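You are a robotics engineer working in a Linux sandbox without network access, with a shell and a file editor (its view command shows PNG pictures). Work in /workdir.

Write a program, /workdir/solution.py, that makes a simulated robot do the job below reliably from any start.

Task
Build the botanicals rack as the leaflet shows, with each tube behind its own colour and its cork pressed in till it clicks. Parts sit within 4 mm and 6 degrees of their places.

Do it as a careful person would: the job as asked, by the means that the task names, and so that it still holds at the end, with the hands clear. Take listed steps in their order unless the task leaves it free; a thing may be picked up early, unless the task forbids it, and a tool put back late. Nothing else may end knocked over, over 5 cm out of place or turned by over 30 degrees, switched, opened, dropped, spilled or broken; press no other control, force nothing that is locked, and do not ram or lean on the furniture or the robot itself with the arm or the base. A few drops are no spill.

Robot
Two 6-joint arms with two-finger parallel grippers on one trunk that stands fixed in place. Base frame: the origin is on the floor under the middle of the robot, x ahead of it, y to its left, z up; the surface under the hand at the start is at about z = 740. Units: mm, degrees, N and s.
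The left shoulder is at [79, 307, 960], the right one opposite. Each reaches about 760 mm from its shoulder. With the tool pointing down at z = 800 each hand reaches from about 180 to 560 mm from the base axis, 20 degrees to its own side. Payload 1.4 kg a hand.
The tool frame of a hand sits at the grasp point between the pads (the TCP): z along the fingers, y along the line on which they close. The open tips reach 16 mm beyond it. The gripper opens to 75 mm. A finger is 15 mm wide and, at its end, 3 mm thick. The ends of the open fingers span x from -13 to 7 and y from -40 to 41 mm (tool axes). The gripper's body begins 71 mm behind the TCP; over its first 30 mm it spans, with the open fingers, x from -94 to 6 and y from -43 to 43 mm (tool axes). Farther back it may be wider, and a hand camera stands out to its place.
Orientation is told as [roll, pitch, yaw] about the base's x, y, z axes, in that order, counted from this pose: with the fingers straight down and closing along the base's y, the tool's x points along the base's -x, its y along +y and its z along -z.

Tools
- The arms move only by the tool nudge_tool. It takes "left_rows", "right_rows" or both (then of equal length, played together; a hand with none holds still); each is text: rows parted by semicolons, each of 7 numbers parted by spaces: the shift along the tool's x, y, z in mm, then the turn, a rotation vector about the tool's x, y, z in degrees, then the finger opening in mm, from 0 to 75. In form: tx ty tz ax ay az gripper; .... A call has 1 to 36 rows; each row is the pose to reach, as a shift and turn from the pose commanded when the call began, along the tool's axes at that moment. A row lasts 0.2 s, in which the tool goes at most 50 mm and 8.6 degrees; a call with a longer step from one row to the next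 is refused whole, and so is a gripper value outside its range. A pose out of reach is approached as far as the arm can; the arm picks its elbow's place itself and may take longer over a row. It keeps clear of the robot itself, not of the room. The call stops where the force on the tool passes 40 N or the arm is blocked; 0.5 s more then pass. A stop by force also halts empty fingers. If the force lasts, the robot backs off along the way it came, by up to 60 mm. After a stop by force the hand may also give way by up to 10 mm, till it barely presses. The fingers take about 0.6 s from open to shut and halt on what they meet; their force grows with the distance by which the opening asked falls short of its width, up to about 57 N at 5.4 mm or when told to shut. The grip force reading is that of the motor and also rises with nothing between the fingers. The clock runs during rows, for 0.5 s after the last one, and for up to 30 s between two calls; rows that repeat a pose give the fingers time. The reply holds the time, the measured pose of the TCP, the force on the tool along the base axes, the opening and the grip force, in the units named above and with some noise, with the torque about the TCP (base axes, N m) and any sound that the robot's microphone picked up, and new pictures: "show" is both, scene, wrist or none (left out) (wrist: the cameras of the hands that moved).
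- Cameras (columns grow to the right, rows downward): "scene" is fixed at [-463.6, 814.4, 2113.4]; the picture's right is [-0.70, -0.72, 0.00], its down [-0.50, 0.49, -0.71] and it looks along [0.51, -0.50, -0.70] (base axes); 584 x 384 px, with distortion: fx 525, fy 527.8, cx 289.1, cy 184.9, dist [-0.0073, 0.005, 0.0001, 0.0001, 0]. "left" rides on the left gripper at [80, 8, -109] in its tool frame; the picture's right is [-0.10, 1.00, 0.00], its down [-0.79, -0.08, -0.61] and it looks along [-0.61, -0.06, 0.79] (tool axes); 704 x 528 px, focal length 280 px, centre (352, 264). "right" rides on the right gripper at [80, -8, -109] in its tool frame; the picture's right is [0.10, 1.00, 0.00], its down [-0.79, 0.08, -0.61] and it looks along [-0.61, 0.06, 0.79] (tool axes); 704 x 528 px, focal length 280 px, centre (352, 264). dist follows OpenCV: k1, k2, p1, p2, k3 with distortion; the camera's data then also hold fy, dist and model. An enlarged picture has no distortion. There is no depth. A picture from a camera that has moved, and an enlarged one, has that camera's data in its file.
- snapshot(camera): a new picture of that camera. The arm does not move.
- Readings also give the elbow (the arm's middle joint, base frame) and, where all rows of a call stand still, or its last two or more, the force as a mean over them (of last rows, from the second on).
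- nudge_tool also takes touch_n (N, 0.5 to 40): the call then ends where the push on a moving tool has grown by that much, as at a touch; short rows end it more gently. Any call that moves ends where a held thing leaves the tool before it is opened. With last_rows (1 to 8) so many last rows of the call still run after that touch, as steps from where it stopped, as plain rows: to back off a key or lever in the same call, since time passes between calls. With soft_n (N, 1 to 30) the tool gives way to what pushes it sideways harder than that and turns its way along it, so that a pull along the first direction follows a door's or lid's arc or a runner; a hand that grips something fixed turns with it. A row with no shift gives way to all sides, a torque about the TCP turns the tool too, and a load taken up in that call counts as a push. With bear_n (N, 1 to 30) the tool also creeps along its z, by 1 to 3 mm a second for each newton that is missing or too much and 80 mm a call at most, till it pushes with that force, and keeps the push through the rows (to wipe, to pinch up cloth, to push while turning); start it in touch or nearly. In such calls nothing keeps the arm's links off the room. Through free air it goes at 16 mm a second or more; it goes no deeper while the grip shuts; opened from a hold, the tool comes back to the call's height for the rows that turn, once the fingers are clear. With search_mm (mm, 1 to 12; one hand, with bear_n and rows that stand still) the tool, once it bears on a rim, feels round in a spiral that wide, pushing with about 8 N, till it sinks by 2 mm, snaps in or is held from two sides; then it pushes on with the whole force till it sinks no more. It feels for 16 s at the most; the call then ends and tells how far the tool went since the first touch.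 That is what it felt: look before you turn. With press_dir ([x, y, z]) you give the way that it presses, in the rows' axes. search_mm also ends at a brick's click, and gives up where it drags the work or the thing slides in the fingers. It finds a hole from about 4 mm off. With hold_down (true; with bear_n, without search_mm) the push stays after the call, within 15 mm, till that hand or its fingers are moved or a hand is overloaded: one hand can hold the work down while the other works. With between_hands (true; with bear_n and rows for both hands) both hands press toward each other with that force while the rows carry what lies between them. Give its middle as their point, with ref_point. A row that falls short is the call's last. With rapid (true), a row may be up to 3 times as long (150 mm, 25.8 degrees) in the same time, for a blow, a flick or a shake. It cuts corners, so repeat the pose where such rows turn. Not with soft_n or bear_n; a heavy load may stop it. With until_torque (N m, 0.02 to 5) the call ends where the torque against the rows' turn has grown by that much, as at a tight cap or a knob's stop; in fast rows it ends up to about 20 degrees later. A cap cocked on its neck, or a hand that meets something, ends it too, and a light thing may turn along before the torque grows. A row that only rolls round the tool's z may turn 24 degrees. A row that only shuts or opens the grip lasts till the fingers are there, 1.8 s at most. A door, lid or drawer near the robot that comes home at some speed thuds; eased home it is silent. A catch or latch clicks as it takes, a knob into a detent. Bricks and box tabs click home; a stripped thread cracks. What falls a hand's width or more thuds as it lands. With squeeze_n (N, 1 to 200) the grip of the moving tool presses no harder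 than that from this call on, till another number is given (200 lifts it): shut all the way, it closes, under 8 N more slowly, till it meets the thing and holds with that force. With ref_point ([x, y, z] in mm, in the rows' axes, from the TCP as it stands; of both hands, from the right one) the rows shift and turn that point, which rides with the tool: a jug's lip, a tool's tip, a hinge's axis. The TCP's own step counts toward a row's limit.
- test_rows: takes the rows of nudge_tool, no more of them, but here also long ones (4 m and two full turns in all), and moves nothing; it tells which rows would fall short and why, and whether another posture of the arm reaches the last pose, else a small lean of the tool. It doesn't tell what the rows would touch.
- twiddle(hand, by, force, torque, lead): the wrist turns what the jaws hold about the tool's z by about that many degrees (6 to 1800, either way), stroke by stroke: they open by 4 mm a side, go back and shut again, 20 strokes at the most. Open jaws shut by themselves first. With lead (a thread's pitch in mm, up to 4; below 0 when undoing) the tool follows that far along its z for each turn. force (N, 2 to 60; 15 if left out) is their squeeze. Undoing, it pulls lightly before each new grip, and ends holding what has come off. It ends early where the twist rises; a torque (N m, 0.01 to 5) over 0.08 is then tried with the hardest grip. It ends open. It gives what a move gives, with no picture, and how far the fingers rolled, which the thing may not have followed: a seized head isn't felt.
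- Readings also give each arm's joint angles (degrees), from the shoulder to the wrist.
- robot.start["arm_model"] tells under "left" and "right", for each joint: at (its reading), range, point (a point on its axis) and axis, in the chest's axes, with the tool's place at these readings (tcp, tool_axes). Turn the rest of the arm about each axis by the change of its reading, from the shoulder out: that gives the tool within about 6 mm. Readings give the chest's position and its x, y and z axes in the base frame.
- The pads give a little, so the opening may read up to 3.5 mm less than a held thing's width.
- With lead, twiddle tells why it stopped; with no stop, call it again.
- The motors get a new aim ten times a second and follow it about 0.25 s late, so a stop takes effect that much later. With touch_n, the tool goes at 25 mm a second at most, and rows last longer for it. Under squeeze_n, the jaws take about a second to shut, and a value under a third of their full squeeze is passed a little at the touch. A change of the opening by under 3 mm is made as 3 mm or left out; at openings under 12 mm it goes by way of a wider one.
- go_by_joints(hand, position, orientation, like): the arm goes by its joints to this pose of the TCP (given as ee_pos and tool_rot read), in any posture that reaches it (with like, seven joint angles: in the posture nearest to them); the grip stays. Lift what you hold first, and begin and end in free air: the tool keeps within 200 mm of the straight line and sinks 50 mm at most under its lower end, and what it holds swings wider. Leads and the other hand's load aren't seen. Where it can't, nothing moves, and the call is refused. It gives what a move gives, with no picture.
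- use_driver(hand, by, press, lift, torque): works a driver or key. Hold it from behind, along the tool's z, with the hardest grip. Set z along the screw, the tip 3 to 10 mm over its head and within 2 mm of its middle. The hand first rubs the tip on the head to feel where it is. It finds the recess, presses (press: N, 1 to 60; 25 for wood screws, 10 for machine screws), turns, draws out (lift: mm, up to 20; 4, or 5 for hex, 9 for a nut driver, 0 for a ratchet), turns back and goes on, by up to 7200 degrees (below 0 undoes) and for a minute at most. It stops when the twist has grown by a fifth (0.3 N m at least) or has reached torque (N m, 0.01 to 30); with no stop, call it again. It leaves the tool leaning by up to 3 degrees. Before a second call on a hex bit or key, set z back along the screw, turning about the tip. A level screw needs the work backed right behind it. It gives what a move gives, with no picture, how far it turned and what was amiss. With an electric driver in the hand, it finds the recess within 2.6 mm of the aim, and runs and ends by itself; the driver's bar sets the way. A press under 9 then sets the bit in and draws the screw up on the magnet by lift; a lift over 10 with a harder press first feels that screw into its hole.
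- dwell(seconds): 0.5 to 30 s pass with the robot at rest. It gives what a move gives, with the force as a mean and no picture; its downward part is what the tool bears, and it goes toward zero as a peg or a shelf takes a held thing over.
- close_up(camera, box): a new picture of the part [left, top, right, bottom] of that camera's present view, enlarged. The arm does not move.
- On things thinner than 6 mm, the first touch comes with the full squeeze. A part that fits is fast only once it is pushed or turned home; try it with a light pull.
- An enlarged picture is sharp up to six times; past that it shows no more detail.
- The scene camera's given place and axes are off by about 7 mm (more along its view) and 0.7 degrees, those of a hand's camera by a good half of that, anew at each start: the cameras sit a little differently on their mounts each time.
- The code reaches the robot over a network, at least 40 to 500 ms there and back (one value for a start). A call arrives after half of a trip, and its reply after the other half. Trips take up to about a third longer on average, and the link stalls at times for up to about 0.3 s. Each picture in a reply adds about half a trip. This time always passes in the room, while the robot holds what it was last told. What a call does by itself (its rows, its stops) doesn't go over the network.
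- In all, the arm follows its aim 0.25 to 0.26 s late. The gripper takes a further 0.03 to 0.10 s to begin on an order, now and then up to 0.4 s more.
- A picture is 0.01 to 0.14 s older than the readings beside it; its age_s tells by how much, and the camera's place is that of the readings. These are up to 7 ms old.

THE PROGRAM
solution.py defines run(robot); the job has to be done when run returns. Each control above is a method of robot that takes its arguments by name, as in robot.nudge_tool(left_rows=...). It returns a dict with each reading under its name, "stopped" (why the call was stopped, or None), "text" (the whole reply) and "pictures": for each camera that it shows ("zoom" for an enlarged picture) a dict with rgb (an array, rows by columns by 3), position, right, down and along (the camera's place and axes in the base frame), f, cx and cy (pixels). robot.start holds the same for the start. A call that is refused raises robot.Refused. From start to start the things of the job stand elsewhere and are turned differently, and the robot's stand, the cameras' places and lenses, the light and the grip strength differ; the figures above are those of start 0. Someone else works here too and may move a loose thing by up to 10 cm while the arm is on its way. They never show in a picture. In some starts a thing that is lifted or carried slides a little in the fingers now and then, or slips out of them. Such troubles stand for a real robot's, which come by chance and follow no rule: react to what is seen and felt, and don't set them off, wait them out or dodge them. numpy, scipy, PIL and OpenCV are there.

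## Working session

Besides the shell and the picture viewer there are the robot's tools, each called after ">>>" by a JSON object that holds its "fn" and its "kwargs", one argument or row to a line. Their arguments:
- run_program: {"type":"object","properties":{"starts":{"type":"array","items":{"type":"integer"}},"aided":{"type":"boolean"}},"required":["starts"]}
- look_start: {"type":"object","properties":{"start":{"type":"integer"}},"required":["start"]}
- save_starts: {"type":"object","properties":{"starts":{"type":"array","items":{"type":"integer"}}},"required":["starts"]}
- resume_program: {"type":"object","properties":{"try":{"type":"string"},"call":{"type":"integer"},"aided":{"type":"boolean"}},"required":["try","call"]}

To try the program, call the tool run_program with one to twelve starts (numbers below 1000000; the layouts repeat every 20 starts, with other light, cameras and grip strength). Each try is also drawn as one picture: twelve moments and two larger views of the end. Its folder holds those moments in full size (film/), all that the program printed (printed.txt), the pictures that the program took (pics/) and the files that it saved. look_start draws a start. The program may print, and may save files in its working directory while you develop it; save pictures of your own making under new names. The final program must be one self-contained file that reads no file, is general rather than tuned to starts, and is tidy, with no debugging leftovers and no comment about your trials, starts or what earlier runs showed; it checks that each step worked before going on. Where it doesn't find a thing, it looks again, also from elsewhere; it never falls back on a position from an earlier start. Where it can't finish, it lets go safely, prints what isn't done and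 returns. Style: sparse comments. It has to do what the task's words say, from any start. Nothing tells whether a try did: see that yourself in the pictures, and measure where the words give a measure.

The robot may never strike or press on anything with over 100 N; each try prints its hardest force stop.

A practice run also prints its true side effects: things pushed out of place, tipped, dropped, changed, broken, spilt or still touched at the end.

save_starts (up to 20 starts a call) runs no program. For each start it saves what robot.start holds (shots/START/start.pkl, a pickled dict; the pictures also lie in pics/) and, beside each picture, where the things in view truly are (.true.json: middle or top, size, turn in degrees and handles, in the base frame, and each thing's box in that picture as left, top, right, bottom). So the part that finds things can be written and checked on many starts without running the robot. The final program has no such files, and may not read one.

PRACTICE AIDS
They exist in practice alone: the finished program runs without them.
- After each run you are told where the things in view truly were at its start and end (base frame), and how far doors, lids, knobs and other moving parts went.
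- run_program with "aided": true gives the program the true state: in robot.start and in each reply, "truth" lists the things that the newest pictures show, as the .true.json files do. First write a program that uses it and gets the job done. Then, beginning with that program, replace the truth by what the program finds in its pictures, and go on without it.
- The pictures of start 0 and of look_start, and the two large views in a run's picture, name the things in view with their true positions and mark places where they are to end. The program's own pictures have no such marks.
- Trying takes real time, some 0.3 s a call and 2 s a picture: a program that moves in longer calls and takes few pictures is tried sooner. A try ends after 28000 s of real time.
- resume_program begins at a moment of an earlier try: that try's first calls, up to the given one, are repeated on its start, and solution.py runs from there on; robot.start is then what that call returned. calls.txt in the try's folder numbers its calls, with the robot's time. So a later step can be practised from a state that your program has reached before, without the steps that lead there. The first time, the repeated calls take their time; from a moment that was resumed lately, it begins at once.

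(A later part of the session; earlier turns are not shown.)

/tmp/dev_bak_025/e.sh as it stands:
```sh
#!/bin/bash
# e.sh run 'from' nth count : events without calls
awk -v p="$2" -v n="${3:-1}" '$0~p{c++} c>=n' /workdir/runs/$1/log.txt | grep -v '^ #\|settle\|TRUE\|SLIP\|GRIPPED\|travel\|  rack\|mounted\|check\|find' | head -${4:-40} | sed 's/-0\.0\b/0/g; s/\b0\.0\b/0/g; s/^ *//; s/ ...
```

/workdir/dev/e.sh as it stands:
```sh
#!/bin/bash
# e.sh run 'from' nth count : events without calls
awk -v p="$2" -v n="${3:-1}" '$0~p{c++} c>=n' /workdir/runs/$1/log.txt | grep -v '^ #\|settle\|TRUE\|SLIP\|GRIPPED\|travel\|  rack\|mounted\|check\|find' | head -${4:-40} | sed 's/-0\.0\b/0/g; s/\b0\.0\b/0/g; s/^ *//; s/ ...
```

>>> {"fn": "run_program", "kwargs": {
  "starts": [102,103,104,105,106,107,108,109,110,111,114,115],
  "aided": true
}}

```text
start 102: the program ran to its end; ended at 1590 s after 841 calls; force stops 0; side effects: none; picture: runs/026_start102/film.png
truly, at the start (base frame, mm): slate rack base middle [478.0, 29.0, 752.0], turned 71.0 degrees; rack side middle [315.0, 246.0, 786.0], turned -109.0 degrees; rack side middle [361.0, 323.0, 786.0], turned -79.0 degrees; holed rail middle [322.0, -136.0, 746.0], turned -93.0 degrees; juniper tube middle [546.0, -268.0, 807.0], turned -109.0 degrees; coriander tube middle [507.0, -197.0, 807.0], turned -109.0 degrees; pink pepper tube middle [527.0, -320.0, 807.0], turned -109.0 degrees; lemon peel tube middle [471.0, -300.0, 807.0], turned -109.0 degrees; cardamom tube middle [489.0, -248.0, 807.0], turned -109.0 degrees; pestle middle [564.0, -217.0, 813.0], turned -109.0 degrees; cork middle [435.0, 241.0, 753.0], turned -91.0 degrees; cork middle [445.0, 298.0, 753.0], turned -75.0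 degrees; cork middle [459.0, 423.0, 753.0], turned 177.0 degrees; cork middle [575.0, 306.0, 753.0], turned -56.0 degrees; cork middle [522.0, 286.0, 753.0], turned -110.0 degrees; curing dish middle [372.0, -735.0, 758.0], turned -90.0 degrees
truly, at the end (base frame, mm): slate rack base middle [478.0, 29.0, 752.0], turned 71.0 degrees; rack side middle [522.0, 162.0, 796.0], turned -109.0 degrees; rack side middle [433.0, -103.0, 796.0], turned -108.0 degrees; holed rail middle [478.0, 30.0, 832.0], turned -109.0 degrees; juniper tube middle [444.0, -70.0, 812.0], turned -49.0 degrees; coriander tube middle [458.0, -31.0, 812.0], turned -93.0 degrees; pink pepper tube middle [470.0, 10.0, 812.0], turned -62.0 degrees; lemon peel tube middle [484.0, 50.0, 812.0], turned -68.0 degrees; cardamom tube middle [498.0, 89.0, 812.0], turned -61.0 degrees; pestle middle [510.0, 129.0, 818.0], turned -125.0 degrees; cork middle [458.0, -31.0, 876.0], turned -120.0 degrees; cork middle [444.0, -70.0, 876.0], turned -125.0 degrees; cork middle [498.0, 89.0, 876.0], turned 128.0 degrees; cork middle [484.0, 50.0, 876.0], turned -83.0 degrees; cork middle [470.0, 10.0, 876.0], turned -145.0 degrees; filling block middle [512.0, -260.0, 758.0], turned -108.0 degrees
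Trouble: the pink has slipped
Trouble: the brown has slipped

start 103: the program ran to its end; ended at 1326 s after 721 calls; force stops 0; side effects: none; picture: runs/026_start103/film.png
truly, at the start (base frame, mm): slate rack base middle [424.0, -121.0, 752.0], turned 89.0 degrees; rack side middle [235.0, 138.0, 786.0], turned -94.0 degrees; rack side middle [248.0, 189.0, 786.0], turned -95.0 degrees; holed rail middle [273.0, -135.0, 746.0], turned 71.0 degrees; juniper tube middle [479.0, -459.0, 807.0], turned -84.0 degrees; coriander tube middle [414.0, -410.0, 807.0], turned -84.0 degrees; pink pepper tube middle [484.0, -514.0, 807.0], turned -84.0 degrees; lemon peel tube middle [424.0, -520.0, 807.0], turned -84.0 degrees; cardamom tube middle [419.0, -465.0, 807.0], turned -84.0 degrees; pestle middle [473.0, -404.0, 813.0], turned -84.0 degrees; cork middle [301.0, 73.0, 753.0], turned -150.0 degrees; cork middle [358.0, 105.0, 753.0], turned -114.0 degrees; cork middle [322.0, 236.0, 753.0], turned -92.0 degrees; cork middle [531.0, 114.0, 753.0], turned -105.0 degrees; cork middle [425.0, 181.0, 753.0], turned -89.0 degrees; filling block middle [449.0, -462.0, 758.0], turned -84.0 degrees
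truly, at the end (base frame, mm): slate rack base middle [424.0, -121.0, 752.0], turned 89.0 degrees; rack side middle [421.0, -260.0, 796.0], turned -92.0 degrees; rack side middle [427.0, 20.0, 796.0], turned -91.0 degrees; holed rail middle [425.0, -119.0, 832.0], turned 89.0 degrees; juniper tube middle [423.0, -225.0, 812.0], turned -32.0 degrees; coriander tube middle [424.0, -183.0, 812.0], turned -52.0 degrees; pink pepper tube middle [425.0, -141.0, 812.0], turned -51.0 degrees; lemon peel tube middle [426.0, -99.0, 812.0], turned -31.0 degrees; cardamom tube middle [426.0, -57.0, 812.0], turned -22.0 degrees; pestle middle [427.0, -16.0, 818.0], turned -81.0 degrees; cork middle [423.0, -225.0, 876.0], turned 159.0 degrees; cork middle [424.0, -183.0, 876.0], turned -136.0 degrees; cork middle [426.0, -57.0, 876.0], turned -23.0 degrees; cork middle [425.0, -141.0, 876.0], turned -136.0 degrees; cork middle [426.0, -99.0, 876.0], turned -120.0 degrees; filling block middle [448.0, -462.0, 758.0], turned -84.0 degrees

start 104: the program ran to its end; ended at 519 s after 274 calls; force stops 0; side effects: none; picture: runs/026_start104/film.png
truly, at the start (base frame, mm): slate rack base middle [413.0, -100.0, 752.0], turned -70.0 degrees; rack side middle [350.0, 120.0, 786.0], turned -131.0 degrees; rack side middle [267.0, 159.0, 786.0], turned -104.0 degrees; holed rail middle [259.0, -154.0, 746.0], turned -89.0 degrees; juniper tube middle [453.0, -392.0, 807.0], turned -83.0 degrees; coriander tube middle [387.0, -345.0, 807.0], turned -83.0 degrees; pink pepper tube middle [460.0, -446.0, 807.0], turned -83.0 degrees; lemon peel tube middle [401.0, -454.0, 807.0], turned -83.0 degrees; cardamom tube middle [394.0, -399.0, 807.0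], turned -83.0 degrees; pestle middle [446.0, -337.0, 813.0], turned -83.0 degrees; cork middle [525.0, 171.0, 753.0], turned -64.0 degrees; cork middle [332.0, 186.0, 753.0], turned -61.0 degrees; cork middle [381.0, 281.0, 753.0], turned -88.0 degrees; cork middle [432.0, 207.0, 753.0], turned -101.0 degrees; cork middle [480.0, 277.0, 753.0], turned 9.0 degrees; filling block middle [424.0, -396.0, 758.0], turned -83.0 degrees
truly, at the end (base frame, mm): slate rack base middle [413.0, -100.0, 752.0], turned -70.0 degrees; rack side middle [365.0, 31.0, 796.0], turned -71.0 degrees; rack side middle [303.0, 25.0, 764.0], turned -169.0 degrees; holed rail middle [259.0, -154.0, 746.0], turned -89.0 degrees; juniper tube middle [453.0, -392.0, 807.0], turned -83.0 degrees; coriander tube middle [387.0, -345.0, 807.0], turned -83.0 degrees; pink pepper tube middle [460.0, -446.0, 807.0], turned -83.0 degrees; lemon peel tube middle [401.0, -454.0, 807.0], turned -83.0 degrees; cardamom tube middle [394.0, -399.0, 807.0], turned -83.0 degrees; pestle middle [446.0, -337.0, 813.0], turned -83.0 degrees; cork middle [525.0, 171.0, 753.0], turned -64.0 degrees; cork middle [332.0, 186.0, 753.0], turned -61.0 degrees; cork middle [381.0, 281.0, 753.0], turned -88.0 degrees; cork middle [432.0, 207.0, 753.0], turned -101.0 degrees; cork middle [480.0, 277.0, 753.0], turned 9.0 degrees; filling block middle [424.0, -396.0, 758.0], turned -83.0 degrees
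Trouble: the side has slipped
Trouble: no side was found
Trouble: no side was found
Trouble: no side was found
Trouble: no side was found
Trouble: no side was found
Trouble: no side was found
Not in place: side, rail, blue, brown, pink, yellow, green, cork, cork, cork, cork, cork, white

start 105: the program ran to its end; ended at 1260 s after 746 calls; force stops 0; side effects: none; picture: runs/026_start105/film.png
truly, at the start (base frame, mm): slate rack base middle [465.0, 38.0, 752.0], turned -84.0 degrees; rack side middle [412.0, 266.0, 786.0], turned -88.0 degrees; rack side middle [316.0, 324.0, 786.0], turned -83.0 degrees; holed rail middle [326.0, 18.0, 746.0], turned -80.0 degrees; juniper tube middle [430.0, -278.0, 807.0], turned -99.0 degrees; coriander tube middle [380.0, -214.0, 807.0], turned -99.0 degrees; pink pepper tube middle [421.0, -332.0, 807.0], turned -99.0 degrees; lemon peel tube middle [362.0, -322.0, 807.0], turned -99.0 degrees; cardamom tube middle [371.0, -268.0, 807.0], turned -99.0 degrees; pestle middle [439.0, -223.0, 813.0], turned -99.0 degrees; cork middle [470.0, 236.0, 753.0], turned -84.0 degrees; cork middle [576.0, 238.0, 753.0], turned -77.0 degrees; cork middle [497.0, 383.0, 753.0], turned -97.0 degrees; cork middle [613.0, 155.0, 753.0], turned -103.0 degrees; cork middle [523.0, 275.0, 753.0], turned -58.0 degrees; filling block middle [401.0, -273.0, 758.0], turned -99.0 degrees
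truly, at the end (base frame, mm): slate rack base middle [465.0, 38.0, 752.0], turned -84.0 degrees; rack side middle [451.0, 177.0, 796.0], turned -84.0 degrees; rack side middle [478.0, -102.0, 796.0], turned -84.0 degrees; holed rail middle [464.0, 37.0, 832.0], turned -84.0 degrees; juniper tube middle [454.0, 142.0, 812.0], turned -134.0 degrees; coriander tube middle [458.0, 100.0, 812.0], turned -15.0 degrees; pink pepper tube middle [463.0, 59.0, 812.0], turned -25.0 degrees; lemon peel tube middle [467.0, 17.0, 812.0], turned -114.0 degrees; cardamom tube middle [471.0, -25.0, 812.0], turned -95.0 degrees; pestle middle [476.0, -67.0, 818.0], turned -43.0 degrees; cork middle [458.0, 100.0, 876.0], turned -8.0 degrees; cork middle [463.0, 59.0, 876.0], turned -101.0 degrees; cork middle [471.0, -25.0, 876.0], turned -141.0 degrees; cork middle [454.0, 142.0, 876.0], turned -76.0 degrees; cork middle [467.0, 17.0, 876.0], turned -91.0 degrees; filling block middle [400.0, -273.0, 758.0], turned -99.0 degrees

start 106: the program ran to its end; ended at 1190 s after 752 calls; force stops 0; side effects: none; picture: runs/026_start106/film.png
truly, at the start (base frame, mm): slate rack base middle [494.0, -12.0, 752.0], turned -122.0 degrees; rack side middle [357.0, 220.0, 786.0], turned -79.0 degrees; rack side middle [404.0, 295.0, 786.0], turned -66.0 degrees; holed rail middle [322.0, 11.0, 746.0], turned 92.0 degrees; juniper tube middle [447.0, -360.0, 807.0], turned -91.0 degrees; coriander tube middle [389.0, -304.0, 807.0], turned -91.0 degrees; pink pepper tube middle [446.0, -415.0, 807.0], turned -91.0 degrees; lemon peel tube middle [386.0, -414.0, 807.0], turned -91.0 degrees; cardamom tube middle [387.0, -359.0, 807.0], turned -91.0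 degrees; pestle middle [449.0, -305.0, 813.0], turned -91.0 degrees; cork middle [428.0, 194.0, 753.0], turned -99.0 degrees; cork middle [476.0, 227.0, 753.0], turned -95.0 degrees; cork middle [600.0, 361.0, 753.0], turned -42.0 degrees; cork middle [566.0, 218.0, 753.0], turned -91.0 degrees; cork middle [544.0, 337.0, 753.0], turned -95.0 degrees; filling block middle [417.0, -359.0, 758.0], turned -91.0 degrees
truly, at the end (base frame, mm): slate rack base middle [494.0, -12.0, 752.0], turned -122.0 degrees; rack side middle [567.0, 108.0, 796.0], turned -122.0 degrees; rack side middle [420.0, -131.0, 796.0], turned -122.0 degrees; holed rail middle [493.0, -11.0, 832.0], turned 58.0 degrees; juniper tube middle [549.0, 77.0, 812.0], turned -66.0 degrees; coriander tube middle [527.0, 42.0, 812.0], turned 7.0 degrees; pink pepper tube middle [505.0, 7.0, 812.0], turned -35.0 degrees; lemon peel tube middle [483.0, -30.0, 813.0], turned -41.0 degrees; cardamom tube middle [461.0, -65.0, 813.0], turned -51.0 degrees; pestle middle [438.0, -102.0, 818.0], turned -42.0 degrees; cork middle [505.0, 7.0, 876.0], turned -111.0 degrees; cork middle [461.0, -65.0, 876.0], turned -126.0 degrees; cork middle [527.0, 42.0, 876.0], turned -84.0 degrees; cork middle [483.0, -30.0, 876.0], turned -122.0 degrees; cork middle [549.0, 77.0, 876.0], turned -118.0 degrees; filling block middle [417.0, -359.0, 758.0], turned -91.0 degrees
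Trouble: the base was not seen well enough

start 107: the program ran to its end; ended at 1335 s after 746 calls; force stops 0; side effects: none; picture: runs/026_start107/film.png
truly, at the start (base frame, mm): slate rack base middle [366.0, -41.0, 752.0], turned -95.0 degrees; rack side middle [253.0, 161.0, 786.0], turned -108.0 degrees; rack side middle [305.0, 266.0, 786.0], turned -67.0 degrees; holed rail middle [231.0, -35.0, 746.0], turned -94.0 degrees; juniper tube middle [360.0, -322.0, 807.0], turned -54.0 degrees; coriander tube middle [279.0, -312.0, 807.0], turned -54.0 degrees; pink pepper tube middle [392.0, -367.0, 807.0], turned -54.0 degrees; lemon peel tube middle [343.0, -402.0, 807.0], turned -54.0 degrees; cardamom tube middle [311.0, -357.0, 807.0], turned -54.0 degrees; pestle middle [327.0, -277.0, 813.0], turned -54.0 degrees; cork middle [319.0, 210.0, 753.0], turned -85.0 degrees; cork middle [401.0, 174.0, 753.0], turned -107.0 degrees; cork middle [376.0, 345.0, 753.0], turned -109.0 degrees; cork middle [481.0, 259.0, 753.0], turned 129.0 degrees; cork middle [316.0, 155.0, 753.0], turned -96.0 degrees; filling block middle [335.0, -339.0, 758.0], turned -54.0 degrees
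truly, at the end (base frame, mm): slate rack base middle [366.0, -41.0, 752.0], turned -95.0 degrees; rack side middle [355.0, -181.0, 796.0], turned 86.0 degrees; rack side middle [377.0, 98.0, 796.0], turned -95.0 degrees; holed rail middle [366.0, -42.0, 832.0], turned -94.0 degrees; juniper tube middle [375.0, 64.0, 812.0], turned 16.0 degrees; coriander tube middle [372.0, 21.0, 812.0], turned -95.0 degrees; pink pepper tube middle [369.0, -20.0, 812.0], turned 34.0 degrees; lemon peel tube middle [365.0, -62.0, 812.0], turned -4.0 degrees; cardamom tube middle [362.0, -103.0, 812.0], turned -25.0 degrees; pestle middle [358.0, -147.0, 818.0], turned 19.0 degrees; cork middle [369.0, -20.0, 876.0], turned -110.0 degrees; cork middle [372.0, 21.0, 876.0], turned -142.0 degrees; cork middle [365.0, -62.0, 876.0], turned -175.0 degrees; cork middle [362.0, -103.0, 876.0], turned 83.0 degrees; cork middle [375.0, 64.0, 876.0], turned -82.0 degrees; filling block middle [335.0, -340.0, 758.0], turned -54.0 degrees

start 108: the program ran to its end; ended at 1777 s after 975 calls; force stops 0; side effects: none; picture: runs/026_start108/film.png
truly, at the start (base frame, mm): slate rack base middle [482.0, -58.0, 752.0], turned -92.0 degrees; rack side middle [345.0, 181.0, 786.0], turned -116.0 degrees; rack side middle [329.0, 243.0, 786.0], turned -96.0 degrees; holed rail middle [343.0, -44.0, 746.0], turned -95.0 degrees; juniper tube middle [414.0, -353.0, 807.0], turned -83.0 degrees; coriander tube middle [348.0, -306.0, 807.0], turned -83.0 degrees; pink pepper tube middle [421.0, -408.0, 807.0], turned -83.0 degrees; lemon peel tube middle [361.0, -415.0, 807.0], turned -83.0 degrees; cardamom tube middle [355.0, -360.0, 807.0], turned -83.0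 degrees; pestle middle [408.0, -299.0, 813.0], turned -83.0 degrees; cork middle [403.0, 173.0, 753.0], turned -89.0 degrees; cork middle [440.0, 225.0, 753.0], turned -74.0 degrees; cork middle [445.0, 352.0, 753.0], turned -120.0 degrees; cork middle [476.0, 163.0, 753.0], turned -100.0 degrees; cork middle [540.0, 184.0, 753.0], turned -101.0 degrees; filling block middle [384.0, -357.0, 758.0], turned -83.0 degrees
truly, at the end (base frame, mm): slate rack base middle [482.0, -58.0, 752.0], turned -92.0 degrees; rack side middle [486.0, 82.0, 796.0], turned -92.0 degrees; rack side middle [477.0, -198.0, 796.0], turned 88.0 degrees; holed rail middle [481.0, -58.0, 832.0], turned -92.0 degrees; juniper tube middle [486.0, 47.0, 812.0], turned -63.0 degrees; coriander tube middle [484.0, 6.0, 812.0], turned 17.0 degrees; pink pepper tube middle [483.0, -36.0, 812.0], turned -42.0 degrees; lemon peel tube middle [481.0, -79.0, 812.0], turned -19.0 degrees; cardamom tube middle [481.0, -121.0, 812.0], turned -41.0 degrees; pestle middle [480.0, -163.0, 818.0], turned -62.0 degrees; cork middle [481.0, -79.0, 876.0], turned -109.0 degrees; cork middle [486.0, 47.0, 876.0], turned -87.0 degrees; cork middle [483.0, -36.0, 876.0], turned -172.0 degrees; cork middle [481.0, -121.0, 876.0], turned -101.0 degrees; cork middle [484.0, 6.0, 876.0], turned -133.0 degrees; filling block middle [384.0, -357.0, 758.0], turned -83.0 degrees
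Trouble: the cork does not go in
Trouble: the cork does not go in

start 109: the program ran to its end; ended at 1698 s after 944 calls; force stops 0; side effects: none; picture: runs/026_start109/film.png
truly, at the start (base frame, mm): slate rack base middle [500.0, 30.0, 752.0], turned 74.0 degrees; rack side middle [380.0, 263.0, 786.0], turned -58.0 degrees; rack side middle [393.0, 314.0, 786.0], turned -77.0 degrees; holed rail middle [335.0, -46.0, 746.0], turned -89.0 degrees; juniper tube middle [491.0, -270.0, 807.0], turned -114.0 degrees; coriander tube middle [459.0, -195.0, 807.0], turned -114.0 degrees; pink pepper tube middle [468.0, -320.0, 807.0], turned -114.0 degrees; lemon peel tube middle [413.0, -295.0, 807.0], turned -114.0 degrees; cardamom tube middle [436.0, -245.0, 807.0], turned -114.0 degrees; pestle middle [513.0, -219.0, 813.0], turned -114.0 degrees; cork middle [377.0, 187.0, 753.0], turned 12.0 degrees; cork middle [459.0, 259.0, 753.0], turned -91.0 degrees; cork middle [504.0, 401.0, 753.0], turned -98.0 degrees; cork middle [607.0, 273.0, 753.0], turned -91.0 degrees; cork middle [560.0, 362.0, 753.0], turned -59.0 degrees; curing dish middle [372.0, -735.0, 758.0], turned -90.0 degrees
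truly, at the end (base frame, mm): slate rack base middle [500.0, 30.0, 752.0], turned 74.0 degrees; rack side middle [467.0, -106.0, 799.0], turned -106.0 degrees; rack side middle [545.0, 163.0, 799.0], turned -106.0 degrees; holed rail middle [511.0, 27.0, 835.0], turned -107.0 degrees; juniper tube middle [478.0, -73.0, 813.0], turned -90.0 degrees; coriander tube middle [490.0, -33.0, 813.0], turned -99.0 degrees; pink pepper tube middle [501.0, 7.0, 813.0], turned -75.0 degrees; lemon peel tube middle [513.0, 48.0, 813.0], turned -126.0 degrees; cardamom tube middle [525.0, 88.0, 813.0], turned -34.0 degrees; pestle middle [539.0, 128.0, 819.0], turned -94.0 degrees; cork middle [521.0, 45.0, 877.0], turned 6.0 degrees; cork middle [533.0, 85.0, 877.0], turned -105.0 degrees; cork middle [509.0, 4.0, 877.0], turned -142.0 degrees; cork middle [497.0, -36.0, 877.0], turned -126.0 degrees; cork middle [485.0, -75.0, 877.0], turned -117.0 degrees; filling block middle [457.0, -251.0, 758.0], turned -110.0 degrees
Trouble: the white is not in its place
Trouble: no white was found
Trouble: no white was found
Trouble: no white was found
Trouble: no white was found
Trouble: no white was found
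Trouble: no white was found
Not in place: white

start 110: the program ran to its end; ended at 1245 s after 753 calls; force stops 0; side effects: none; picture: runs/026_start110/film.png
truly, at the start (base frame, mm): slate rack base middle [470.0, -48.0, 752.0], turned -85.0 degrees; rack side middle [394.0, 198.0, 786.0], turned -68.0 degrees; rack side middle [346.0, 273.0, 786.0], turned -115.0 degrees; holed rail middle [330.0, -15.0, 746.0], turned -88.0 degrees; juniper tube middle [549.0, -353.0, 807.0], turned -117.0 degrees; coriander tube middle [521.0, -276.0, 807.0], turned -117.0 degrees; pink pepper tube middle [524.0, -402.0, 807.0], turned -117.0 degrees; lemon peel tube middle [470.0, -374.0, 807.0], turned -117.0 degrees; cardamom tube middle [495.0, -325.0, 807.0], turned -117.0 degrees; pestle middle [574.0, -304.0, 813.0], turned -117.0 degrees; cork middle [515.0, 163.0, 753.0], turned -54.0 degrees; cork middle [449.0, 254.0, 753.0], turned -106.0 degrees; cork middle [522.0, 330.0, 753.0], turned -119.0 degrees; cork middle [554.0, 225.0, 753.0], turned -103.0 degrees; cork middle [522.0, 277.0, 753.0], turned -90.0 degrees; filling block middle [522.0, -339.0, 758.0], turned -117.0 degrees
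truly, at the end (base frame, mm): slate rack base middle [470.0, -48.0, 752.0], turned -85.0 degrees; rack side middle [482.0, -188.0, 796.0], turned -86.0 degrees; rack side middle [457.0, 91.0, 796.0], turned -85.0 degrees; holed rail middle [469.0, -48.0, 832.0], turned -85.0 degrees; juniper tube middle [460.0, 56.0, 812.0], turned -54.0 degrees; coriander tube middle [465.0, 14.0, 812.0], turned -68.0 degrees; pink pepper tube middle [468.0, -27.0, 812.0], turned -65.0 degrees; lemon peel tube middle [472.0, -70.0, 812.0], turned -79.0 degrees; cardamom tube middle [476.0, -112.0, 812.0], turned -85.0 degrees; pestle middle [479.0, -154.0, 818.0], turned -45.0 degrees; cork middle [465.0, 14.0, 876.0], turned -67.0 degrees; cork middle [468.0, -27.0, 876.0], turned -132.0 degrees; cork middle [460.0, 56.0, 876.0], turned -154.0 degrees; cork middle [476.0, -112.0, 876.0], turned -139.0 degrees; cork middle [472.0, -70.0, 876.0], turned -135.0 degrees; filling block middle [522.0, -339.0, 758.0], turned -117.0 degrees

start 111: the program ran to its end; ended at 824 s after 468 calls; force stops 0; side effects: none; picture: runs/026_start111/film.png
truly, at the start (base frame, mm): slate rack base middle [460.0, -34.0, 752.0], turned -81.0 degrees; rack side middle [324.0, 231.0, 786.0], turned -63.0 degrees; rack side middle [331.0, 283.0, 786.0], turned -94.0 degrees; holed rail middle [317.0, 7.0, 746.0], turned 87.0 degrees; juniper tube middle [435.0, -358.0, 807.0], turned -98.0 degrees; coriander tube middle [383.0, -295.0, 807.0], turned -98.0 degrees; pink pepper tube middle [427.0, -412.0, 807.0], turned -98.0 degrees; lemon peel tube middle [368.0, -404.0, 807.0], turned -98.0 degrees; cardamom tube middle [375.0, -350.0, 807.0], turned -98.0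 degrees; pestle middle [442.0, -303.0, 813.0], turned -98.0 degrees; cork middle [583.0, 146.0, 753.0], turned 92.0 degrees; cork middle [606.0, 240.0, 753.0], turned -51.0 degrees; cork middle [394.0, 248.0, 753.0], turned -93.0 degrees; cork middle [474.0, 183.0, 753.0], turned -41.0 degrees; cork middle [442.0, 290.0, 753.0], turned -171.0 degrees; filling block middle [405.0, -354.0, 758.0], turned -98.0 degrees
truly, at the end (base frame, mm): slate rack base middle [460.0, -34.0, 752.0], turned -81.0 degrees; rack side middle [438.0, 105.0, 796.0], turned -81.0 degrees; rack side middle [399.0, 252.0, 747.0], turned -10.0 degrees; holed rail middle [317.0, 7.0, 746.0], turned 87.0 degrees; juniper tube middle [435.0, -358.0, 807.0], turned -98.0 degrees; coriander tube middle [383.0, -295.0, 807.0], turned -98.0 degrees; pink pepper tube middle [427.0, -412.0, 807.0], turned -98.0 degrees; lemon peel tube middle [368.0, -404.0, 807.0], turned -98.0 degrees; cardamom tube middle [375.0, -350.0, 807.0], turned -98.0 degrees; pestle middle [442.0, -303.0, 813.0], turned -98.0 degrees; cork middle [583.0, 146.0, 753.0], turned 92.0 degrees; cork middle [606.0, 240.0, 753.0], turned -51.0 degrees; cork middle [387.0, 164.0, 753.0], turned -23.0 degrees; cork middle [474.0, 183.0, 753.0], turned -41.0 degrees; cork middle [447.0, 291.0, 753.0], turned -171.0 degrees; filling block middle [405.0, -354.0, 758.0], turned -98.0 degrees
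Trouble: the side does not go in
Trouble: the side does not go in
Trouble: the left arm was stopped on its way: stopped in row 4 (left hand): the held thing left the tool; the commanded pose is now the measured one
Trouble: no side was found
Trouble: no side was found
Trouble: no side was found
Trouble: no side was found
Trouble: no side was found
Trouble: no side was found
Trouble: no side was found
Not in place: side, rail, blue, brown, pink, yellow, green, cork, cork, cork, cork, cork, white

start 114: the program ran to its end; ended at 1199 s after 726 calls; force stops 0; side effects: none; picture: runs/026_start114/film.png
truly, at the start (base frame, mm): slate rack base middle [434.0, -8.0, 752.0], turned -95.0 degrees; rack side middle [303.0, 160.0, 786.0], turned -97.0 degrees; rack side middle [267.0, 230.0, 786.0], turned -69.0 degrees; holed rail middle [320.0, -39.0, 746.0], turned -88.0 degrees; juniper tube middle [386.0, -346.0, 807.0], turned -83.0 degrees; coriander tube middle [319.0, -299.0, 807.0], turned -83.0 degrees; pink pepper tube middle [393.0, -400.0, 807.0], turned -83.0 degrees; lemon peel tube middle [334.0, -408.0, 807.0], turned -83.0 degrees; cardamom tube middle [327.0, -353.0, 807.0], turned -83.0 degrees; pestle middle [379.0, -291.0, 813.0], turned -83.0 degrees; cork middle [532.0, 217.0, 753.0], turned 50.0 degrees; cork middle [401.0, 202.0, 753.0], turned -109.0 degrees; cork middle [521.0, 322.0, 753.0], turned -102.0 degrees; cork middle [405.0, 276.0, 753.0], turned -99.0 degrees; cork middle [456.0, 294.0, 753.0], turned -79.0 degrees; filling block middle [356.0, -349.0, 758.0], turned -83.0 degrees
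truly, at the end (base frame, mm): slate rack base middle [434.0, -8.0, 752.0], turned -95.0 degrees; rack side middle [445.0, 132.0, 796.0], turned -95.0 degrees; rack side middle [422.0, -148.0, 796.0], turned 85.0 degrees; holed rail middle [433.0, -9.0, 832.0], turned -95.0 degrees; juniper tube middle [442.0, 96.0, 812.0], turned -64.0 degrees; coriander tube middle [439.0, 55.0, 812.0], turned -105.0 degrees; pink pepper tube middle [435.0, 12.0, 812.0], turned -36.0 degrees; lemon peel tube middle [433.0, -29.0, 812.0], turned -5.0 degrees; cardamom tube middle [429.0, -71.0, 812.0], turned -48.0 degrees; pestle middle [427.0, -113.0, 819.0], turned -15.0 degrees; cork middle [442.0, 96.0, 876.0], turned -53.0 degrees; cork middle [439.0, 55.0, 876.0], turned 137.0 degrees; cork middle [433.0, -29.0, 876.0], turned -147.0 degrees; cork middle [435.0, 12.0, 876.0], turned -134.0 degrees; cork middle [429.0, -71.0, 876.0], turned -126.0 degrees; filling block middle [355.0, -349.0, 758.0], turned -82.0 degrees

start 115: the program ran to its end; ended at 1685 s after 941 calls; force stops 0; side effects: none; picture: runs/026_start115/film.png
truly, at the start (base frame, mm): slate rack base middle [494.0, -17.0, 752.0], turned -68.0 degrees; rack side middle [381.0, 192.0, 786.0], turned -117.0 degrees; rack side middle [355.0, 312.0, 786.0], turned -100.0 degrees; holed rail middle [324.0, -116.0, 746.0], turned 86.0 degrees; juniper tube middle [496.0, -295.0, 807.0], turned -87.0 degrees; coriander tube middle [433.0, -243.0, 807.0], turned -87.0 degrees; pink pepper tube middle [499.0, -350.0, 807.0], turned -87.0 degrees; lemon peel tube middle [439.0, -352.0, 807.0], turned -87.0 degrees; cardamom tube middle [436.0, -298.0, 807.0], turned -87.0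 degrees; pestle middle [493.0, -240.0, 813.0], turned -87.0 degrees; cork middle [460.0, 193.0, 753.0], turned -93.0 degrees; cork middle [435.0, 248.0, 753.0], turned -79.0 degrees; cork middle [374.0, 356.0, 753.0], turned 98.0 degrees; cork middle [620.0, 191.0, 753.0], turned -100.0 degrees; cork middle [620.0, 275.0, 753.0], turned -62.0 degrees; filling block middle [466.0, -296.0, 758.0], turned -87.0 degrees
truly, at the end (base frame, mm): slate rack base middle [494.0, -17.0, 752.0], turned -68.0 degrees; rack side middle [442.0, 113.0, 796.0], turned -68.0 degrees; rack side middle [547.0, -146.0, 796.0], turned -68.0 degrees; holed rail middle [494.0, -17.0, 832.0], turned 112.0 degrees; juniper tube middle [456.0, 81.0, 812.0], turned -53.0 degrees; coriander tube middle [472.0, 42.0, 812.0], turned -53.0 degrees; pink pepper tube middle [487.0, 3.0, 812.0], turned -48.0 degrees; lemon peel tube middle [503.0, -36.0, 813.0], turned -53.0 degrees; cardamom tube middle [518.0, -74.0, 812.0], turned -63.0 degrees; pestle middle [493.0, -240.0, 813.0], turned -87.0 degrees; cork middle [460.0, 193.0, 753.0], turned -93.0 degrees; cork middle [435.0, 248.0, 753.0], turned -79.0 degrees; cork middle [374.0, 356.0, 753.0], turned 98.0 degrees; cork middle [518.0, -74.0, 876.0], turned -123.0 degrees; cork middle [555.0, 29.0, 753.0], turned -78.0 degrees; filling block middle [466.0, -296.0, 758.0], turned -87.0 degrees
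Trouble: the rack is not where it was
Trouble: nothing is under the hand
Trouble: nothing is under the hand
Trouble: nothing is under the hand
Trouble: nothing is under the hand
Trouble: nothing is under the hand
Trouble: nothing is under the hand
Trouble: nothing is under the hand
Not in place: cork, cork, cork, white
The cork of the yellow tube did not click.
```

```bash
cd /workdir; ls runs | tail -3 | tr '\n' ' '; for s in 102 104 111; do echo "== $s"; grep -n -B4 'left the' runs/026_start$s/log.txt | grep -v 'snapshot\|@\|SLIP\|settle' | grep -v TROUBLE | sed 's/-0\.0/0/g' | cut -c1-140 | tail -9; done
```

```text
026_start111 026_start114 026_start115 == 102
778- #287 r 3 [0.0 0.0 0.0 0.0 0.0 0.0 0.0]  -> [522.0 -318.1 874.3] F [-0.2 0.2 -1.4] w 23.80  
779-grasp miss [-0.7 0.2 -1.3] 23.80
780-   GRIPPED pink [0.8 22.3 -36.7] z 844.91 w 0.00
781: #288 r 9 [-20.3 -1.2 -34.5 0.0 0.0 0.0 0.0]  -> [520.7 -317.1 908.6] F [-0.2 0.1 -2.7] w 0.00 stopped in row 8 (right hand): the held t
--
1011- #387 r 3 [0.0 0.0 0.0 0.0 0.0 0.0 0.0]  -> [502.1 -188.4 870.2] F [0.0 -0.2 0.8] w 24.10  
1012-grasp miss [0.3 0.9 -0.3] 24.10
1013-   GRIPPED brown [5.1 22.4 -37.0] z 845.23 w 0.00
1014: #388 r 8 [-17.2 -0.7 -36.1 0.0 0.0 0.0 0.0]  -> [501.2 -188.3 905.6] F [0.4 -0.5 -2.3] w 0.00 stopped in row 6 (right hand): the held 
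== 104
296- #116 r 3 [0.0 0.0 0.0 0.0 0.0 0.0 0.0]  -> [294.9 74.6 815.1] F [-0.3 0.2 0.1] w 13.10  
297-grasp miss [-1.0 -0.7 -1.4] 13.10
298-   TRUE rack side [303.0 25.0 764.0] -169.00 [740.0, 787.0]
299-   GRIPPED side [-5.8 -71.4 -57.3] z 820.36 w 0.00
300: #117 r 8 [-4.9 3.5 -39.5 0.0 0.0 0.0 0.0]  -> [294.6 73.2 850.1] F [-0.7 0.2 -0.9] w 0.00 stopped in row 8 (right hand): the held thing
== 111
534-   TRUE rack side [401.0 258.0 758.0] -99.00 [741.0, 774.0]
535-   TRUE cork [394.0 214.0 753.0] -85.00 [740.0, 767.0]
536-   TRUE cork [447.0 291.0 753.0] -171.00 [740.0, 766.0]
538: #228 l 6 [-1.1 -0.7 -18.9 0 0.8 -0.1 0.0]  -> [325.6 281.3 864.0] F [-0.5 0.2 -1.6] w 0.00 stopped in row 4 (left hand): the held thing
```

```bash
cd /workdir; dev/e.sh 026_start111 'PLAN side' 2 42 64 | cut -c1-1900; echo; dev/e.sh 026_start109 'PLAN side' 1 90 64 | tr '|' '\n' | grep -v '^@\|^held\|^stand\|^close\|^grasp\|refind' | tr '\n' '|' | cut -c1-2300
```

```text
PLAN side left 10 24.09|@12 stand|stand side 0.86 111 [0.1 0 -3.0 0.7 -1.7 -1.0]|@13 close|close side 0.90 204 [0.1 0 -0.2 0.1 0.6 1.0]|grasp miss [0.5 0.3 0.4] 13.20|TROUBLE the left arm was stopped on its way: stopped in row 4 (l|CK 228 True t 395.20 cpu 24.38|base 0.79 2089 [-0.2 0.1 -0.1 0.3 0.3 -0.5]|there? side base 0.34 [0 0.1 14.8 -5.0 1.9 0.5]|there? side base 0.34 [0 0 -18.7 11.6 -6.0 0.3]|CK 254 False t 435.80 cpu 31.69|PLAN side right 30 20.14|@14 stand|stand side 0.82 102 [0 0.4 -2.2 1.1 0.6 1.4]|@15 close|close side 0.93 204 [0.2 0 0 -1.0 -0.1 0.1]|grasp miss [-0.2 0.4 -0.6] 13.20|held 0.87 67 1 [0.2 -0.1 -0.1 -0.3 -0.6 0]|@16 held|at 36 [0 0.2 -0.3 1.2 -1.4 49.9]|held 0.85 130 2 [0.3 -0.2 -0.1 -0.3 -0.5 0]|@17 held|at 20 [0 -0.1 0.3 -0.1 -1.1 32.2]|held 0.84 197 3 [0.4 -0.2 -0.1 -0.3 -0.4 0]|@18 held|at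 9 [-0.1 -0.2 0 0 0.4 21.5]|c [0 0.4 21.5] [0.8 -0.3 -0.1] 0.08 [-0.1 -0.2 0]|c [-0.2 0.3 21.2] [1.6 0.2 -2.8] 0.92 [-0.1 0 0]|c [-0.8 1.3 18.9] [1.4 -1.6 -3.4] 0.98 [0 0 0]|c [0 0.1 14.9] [1.7 -1.0 -2.5] 0.78 [-0.1 0 0]|c [-0.3 0.4 12.9] [1.6 -1.4 -3.5] 1.04 [0 0 0]|c [-0.2 -0.2 9.1] [1.8 -0.9 -2.7] 0.78 [0 0.1 0.1]|c [0.1 -0.1 8.6] [1.7 -0.9 -5.2] 1.66 [0 0 0]|c [0.2 -0.2 8.6] [1.6 -0.7 -8.2] 2.68 [0 0 0]|@19 blocked|F [0 -10.0] [0 0] [0.1 -0.6 8.5]|F [0 -10.0] [0 -0.2] [0.1 -0.5 8.5]|F [0 -10.0] [-0.1 -0.7] [-0.4 -1.1 8.3]|F [0 -10.0] [0.1 -0.9] [-0.7 -1.5 8.2]|F [0 -10.0] [0.2 -1.3] [-0.8 -2.0 8.1]|F [0 -10.0] [0.3 -1.6] [-0.8 -2.4 8.2]|

PLAN side right 50 18.76|at 36 [0.1 -0.3 0.4 2.4 -0.4 44.7]|at 20 [0.1 0.6 0.4 -1.9 0.3 35.0]|at 9 [-0.3 -0.1 0 0.6 -0.8 21.1]|c [0.6 -0.8 21.1] [0.9 0.5 -0.3] 0.14 [-0.3 -0.1 0]|c [0.1 -0.3 19.1] [1.0 0.9 -1.3] 0.81 [-0.2 0 -0.1]|c [-0.4 0.4 17.4] [1.2 0.3 -2.6] 1.26 [-0.1 0.1 -0.1]|c [-0.5 1.0 14.2] [1.8 -0.5 -2.4] 0.90 [-0.1 0 -0.3]|c [-0.9 1.6 12.3] [2.3 -1.7 -3.5] 1.01 [0 0.1 -0.2]|c [0.7 1.2 9.9] [1.9 -1.8 -4.1] 1.39 [0.2 0.1 -0.3]|c [0 1.5 7.7] [2.3 -2.3 -5.0] 1.53 [0.4 0.3 -0.3]|c [0.4 2.0 7.4] [2.4 -3.3 -7.7] 2.73 [0.6 0.2 -0.5]|F [0 -10.0] [0 0] [0.6 1.8 7.2]|F [0 -10.0] [-0.1 -0.4] [-0.1 1.5 6.9]|F [0 -10.0] [0.1 -0.8] [-0.4 0.6 7.1]|F [0 -10.0] [0.2 -1.0] [-0.7 0.2 7.1]|F [0 -10.0] [0.2 -1.3] [-0.3 -0.1 6.9]|F [0 -10.0] [0.2 -1.7] [-1.2 -0.8 6.8]|F [0 -10.0] [0.5 -1.9] [0.1 -4.1 5.2]|F [0 -10.0] [0.1 -1.3] [-0.4 -4.1 4.9]|CAUGHT side [-0.4 -4.1]|c [-0.5 -3.2 5.0] [2.1 -4.8 -4.6] 0.66 [0.6 0.2 -0.6]|c [-0.7 -3.3 2.7] [2.2 -3.7 -5.3] 1.59 [0.6 0.1 -0.5]|c [-0.2 -2.4 0.2] [1.8 -4.8 -5.8] 1.49 [0.5 0 -0.5]|c [0 -2.4 -0.8] [1.4 -3.4 -7.8] 3.09 [0.5 0 -0.3]|c [0.6 -0.8 0.2] [2.0 -2.2 -3.2] 0.67 [-0.3 -0.2 0]|c [0.1 0.2 -0.4] [2.1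 -2.7 -5.6] 1.79 [-0.3 -0.1 -0.1]|c [0.2 0.5 -0.6] [2.3 -2.5 -8.4] 3.39 [-0.2 -0.1 0]|OPEN side [-0.2 -0.1] [0.6 -0.5 -0.1]|SEATED side 0.76 0.76 0.43 196 [-0.2 0.2 0.8 -0.3 0.6 0.3]|CK 77 False t 133.00 cpu 9.14|PLAN side left 10 24.88|at 36 [-0.3 0.4 0.5 -0.5 -1.0 50.4]|at 20 [0 0.2 0 0.2 0 35.3]|at 9 [0 0.2 0 -0.7 0.1 23.5]|c [-0.7 0.1 23.5] [0.3 -0.7 -2.4] 0.84 [0 0.2 0]|c [-0.4 0.4 20.5] [0.5 -1.0 -2.5] 0.86 [0.1 0.1 -0.1]|c [-0.5 -0.6 16.7] [0.4 -0.4 -1.7] 0.60 [0 0.1 0]|c [-0.5 -0.2 14.0] [0.8 -0.4 -1.9] 0.69 [0 0.1 0]|c [-0.5 -0.5 11.6] [0.6 -0.1 -2.5] 0.95 [-0.1 0.1 -0.1]|c [-0.5 -1.7 8.1] [2.2 1.1 -2.0] 0.89 [-0.4 0.1 0]|c [-0.5 -1.7 8.3] [1.3 2.3 -5.2] 1.98 [-0.4 0.1 0]|c [-0.5 -1.7 8.2] [1.3 3.2 -8.1] 3.07 [-0.6 0.1 0]|F [0 -10.0] [0 0] [-0.4 -3.5 -0.1]|CAUGHT side [-0.4 -3.5]|c [-0.3 -3.3 -0.2] [0.4 -3.0 -3.3] 0.97 [-0.6 0.1 0]|c [-0.8 -3.3 -0.4] [0.4 -3.1 -6.1] 2.00 [-0.6 0.2 0]|c [-0.8 -3.3 -0.5] [0.5 -3.3 -9.0] 3.07 [-0.6 0.2 0]|c [0 -1.1 0.2] [0.3 -1.9 -1.7] 0.49 [-0.3 0 0]|c [0 -0.9 0] [0 -1.4 -4.5] 1.47 [-0.4 0 0]|c [-0.4 -0.8 0] [-0.1 -0.8 -7.5] 2.37 [-0.3 0.1 0]|OPEN side [-0.3 0] [-0.4 0.7 0.4]|SEATED side 0
```

```bash
cd /workdir; n=$(grep -n 'PLAN white' runs/026_start109/log.txt | head -1 | cut -d: -f1); tail -n +$n runs/026_start109/log.txt | grep -v '^ #\|settle\|SLIP\|GRIPPED\|  rack\|mounted\|refind\|TRUE pestle\|TRUE cork\|tube \[' | head -64 | sed 's/-0\.0\b/0/g; s/\b0\.0\b/0/g; s/^ *//; s/^creep/c/; s/^feel/F/' | cut -c1-62 | tr '\n' '|' | cut -c1-3000
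```

```text
PLAN white left 60 19.07|travel left [492.0 -212.0 920.0]|@81 stand|stand block 0.78 87 [0 -0.3 -0.2 0.6 -0.4 -0.7]|colour [-1.0 -1.0 -1.0 -1.0 -1.0 0.8]|@82 close|close white 0.67 142 [-0.4 -0.2 0 0.9 -0.5 0.4]|grasp miss [0.3 -0.1 0.4] 24.20|TRUE filling block [459.0 -253.0 758.0] -111.00 [740.0, 776.0]|travel left [490.0 -208.0 915.0] [551.0 -77.0 1020.0] [500.0 1|TRUE filling block [457.0 -251.0 758.0] -110.00 [740.0, 776.0]|held 0.80 82 1 [-0.6 0.1 0 -0.1 -1.7 3.9]|@83 held|at 36 [-0.1 -0.3 0.3 0 -1.0 132.1]|held 0.83 163 2 [-0.6 0.1 0 -0.1 -2.0 4.0]|@84 held|at 20 [-0.1 -0.7 0 1.1 0.4 109.9]|held 0.83 243 3 [-0.7 0.1 0 -0.1 -2.0 4.0]|@85 held|at 9 [1.0 -0.6 -0.3 1.1 1.5 97.6]|c [1.1 1.5 97.6] [0 -1.0 -2.1] 0.30 [1.0 -0.6 -0.3]|c [1.3 0.1 94.6] [-0.1 -0.5 -2.0] 0.49 [1.0 -0.6 -0.4]|c [1.0 0.9 93.3] [-0.4 -1.2 -3.7] 0.78 [1.1 -0.5 -0.4]|c [0.8 -0.6 89.3] [-0.4 -0.5 -2.7] 0.76 [1.0 -0.6 -0.4]|c [0.8 -0.1 86.0] [-1.1 -0.6 -2.5] 0.63 [1.0 -0.6 -0.4]|c [0.6 0.1 82.3] [-1.4 -0.9 -1.8] 0.20 [0.9 -0.5 -0.4]|c [0.1 0 80.0] [-1.4 -0.7 -2.5] 0.60 [1.0 -0.5 -0.4]|c [0.4 0.3 72.5] [-2.0 -1.0 -3.0] 0.68 [1.0 -0.6 -0.5]|c [0.4 0.8 64.4] [-2.0 -1.6 -2.9] 0.31 [1.1 -0.6 -0.5]|c [-0.7 1.0 55.8] [-1.2 -2.6 -2.3] -0.57 [1.0 -0.6 -0.5]|c [-1.1 1.3 48.4] [-1.4 -3.3 -2.9] -0.81 [1.1 -0.6 -0.4]|c [-0.9 1.0 40.5] [-1.8 -3.1 -3.1] -0.58 [1.1 -0.6 -0.4]|c [-0.9 1.1 32.1] [-1.1 -3.6 -2.7] -1.20 [1.1 -0.6 -0.4]|c [-0.7 1.3 24.4] [-0.9 -3.9 -3.0] -1.30 [1.0 -0.6 -0.4]|c [-0.5 2.1 21.4] [-0.7 -4.3 -3.0] -1.57 [0.9 -0.5 -0.4]|c [-0.4 3.0 18.4] [-0.5 -4.2 -3.0] -1.57 [1.0 -0.5 -0.3]|c [-0.3 2.8 16.5] [-0.8 -3.5 -4.1] -0.33 [0.9 -0.3 -0.2]|c [0.3 5.3 16.4] [-0.5 -5.0 -7.0] 0.17 [1.4 -0.3 -0.3]|c [0.1 9.2 16.7] [-0.4 -6.0 -10.2] 1.19 [2.1 -0.3 -0.3]|TRUE rack side [540.0 165.0 797.0] -106.00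 [750.0, 844.0]|TRUE holed rail [503.0 30.0 833.0] -107.00 [826.0, 840.0]|c [0.4 14.7 16.7] [-0.6 -7.5 -13.0] 1.63 [2.9 -0.3 -0.3]|TRUE rack side [542.0 164.0 798.0] -106.00 [750.0, 846.0]|TRUE holed rail [505.0 29.0 834.0] -107.00 [825.0, 843.0]|c [1.2 22.0 16.9] [-0.8 -9.8 -16.1] 1.38 [3.4 -0.3 -0.4]|TRUE rack side [466.0 -106.0 798.0] -106.00 [750.0, 847.0]|TRUE rack side [544.0 163.0 799.0] -106.00 [750.0, 848.0]|TRUE holed rail [510.0 28.0 835.0] -106.00 [825.0, 845.0]|c [0.9 29.8 16.9] [-1.2 -10.5 -19.0] 2.41 [3.8 -0.3 -0.2]|@86 blocked|F [0 0] [0 0] [1.3 27.0 15.2]|F [0 0] [-0.1 0.3] [1.2 19.7 7.1]|CAUGHT white [1.2 19.7]|TRUE holed rail [507.0 28.0 835.0] -108.00 [825.0, 845.0]|c [0.9 20.4 6.6] [-0.4 -6.1 -7.7] 0.09 [-1.6 -0.2 -0.1]|c [1.1 20.2 4.0] [-0.7 -3.9 -8.2] 1.94 [-1.9 -0.2 -0.2]|c [1.0 20.6 2.1] [-0.3 -4.1 -9.3] 2.54 [-2.0 -0.2 -0.1]|OPEN white [-1.4 -0.1] [24.7 -8.7 7.5]|SEATED white 0.22 0.28 0.16 0.36 82 [1.3 0 0 -0.2 -3.2 -0.2]|@87 seated|TROUBLE the white is not in its place|CK 787 True t 1343.70 cpu 50.52|travel left [280.0 430.0 1010.0]|travel left [280.0 430.0 1010.0]|
```

```bash
cd /workdir; grep -n 'TROUBLE\|there?\|PLAN cork\|RELAY' runs/026_start115/log.txt | head -14 | cut -c1-90; echo; dev/e.sh 026_start111 'PLAN side' 1 75 50 | tr '|' '\n' | grep '^F\|^at 9\|PLAN\|@.*blocked\|TROU' | sed 's/F \[[^]]*\] //' | tr '\n' '|' | cut -c1-1500
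```

```text
213:RELAY side left 10 23.11 -inf [340.0 130.0] 120.00
1278:PLAN cork left 35 16.46
1496:PLAN cork left 30 17.33
1658:TROUBLE the rack is not where it was
1730:TROUBLE nothing is under the hand
1793:TROUBLE nothing is under the hand
1861:TROUBLE nothing is under the hand
1933:TROUBLE nothing is under the hand
1999:TROUBLE nothing is under the hand
2067:TROUBLE nothing is under the hand
2135:TROUBLE nothing is under the hand

PLAN side right 40 14.78|at 9 [-0.1 0.1 -0.2 -0.5 -0.9 22.7]|@5 blocked|[0 0] [-0.4 6.6 7.6]|[0 -0.2] [-0.5 6.5 7.6]|[0.1 -0.6] [-0.3 6.4 7.5]|[0 -1.0] [-0.5 6.4 7.4]|[0.1 -1.4] [-0.9 6.1 7.2]|[0.2 -1.8] [-0.8 6.0 7.1]|[0.2 -2.2] [-0.9 5.3 7.0]|[0.3 -2.5] [-1.0 5.2 6.8]|[0.3 -2.9] [-0.3 4.8 6.8]|[0.2 -3.2] [-0.6 4.5 6.6]|[0.2 -3.5] [-0.6 4.0 6.5]|[0.2 -3.5] [-0.9 3.9 6.4]|[0.3 -3.5] [-0.9 3.8 6.4]|[0.3 -3.5] [-0.9 3.8 6.4]|[0.3 -3.5] [-0.9 3.7 6.4]|[0 0] [-0.7 5.2 7.2]|[0.2 -0.4] [-0.6 5.0 7.3]|[0.4 -0.6] [-0.2 5.1 7.2]|[0.4 -1.0] [-0.2 4.8 7.1]|[0 0] [-0.5 5.3 7.2]|[0.3 -0.5] [-0.2 5.1 7.2]|[0.5 -0.9] [0.1 5.0 7.1]|[0.6 -1.2] [0.2 4.9 7.1]|[0.8 -1.6] [0.7 4.6 7.0]|[0.8 -1.9] [0.7 4.4 6.9]|[0 0] [0 5.1 7.5]|[-0.1 -0.6] [-0.1 4.7 7.3]|[-0.2 -0.8] [-0.6 4.7 7.3]|[-0.3 -1.2] [-1.2 4.4 7.4]|[-0.3 -1.6] [-1.2 4.0 6.8]|[-0.3 -1.9] [-1.6 3.9 6.6]|[0 0] [-0.7 4.5 7.3]|[0.1 -0.4] [-0.3 4.7 7.3]|[0.4 -0.7] [0.1 4.6 7.2]|[0.6 -0.9] [0.4 4.5 7.1]|[0.9 -1.2] [0.8 4.1 7.1]|[1.1 -1.4] [0.9 3.9 6.9]|[1.4 -1.6] [1.2 3.8 7.0]|[0 0] [0.3 4.4 7.3]|[-0.2 -0.4] [-0.3 4.4 7.3]|[-0.3 -0.6] [-1.5 4.2 7.2]|[-0.3 -0.9] [-1.6 4.1 7.1]|[-0.5 -1.2] [-1.6 3.6 6.9]|[-0.8 -1.4] [-1.9 3.6 6.9]|[-1.0 -1.8] [-1.9 3.4 6.8]|TROUBLE the side does not go in|
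```

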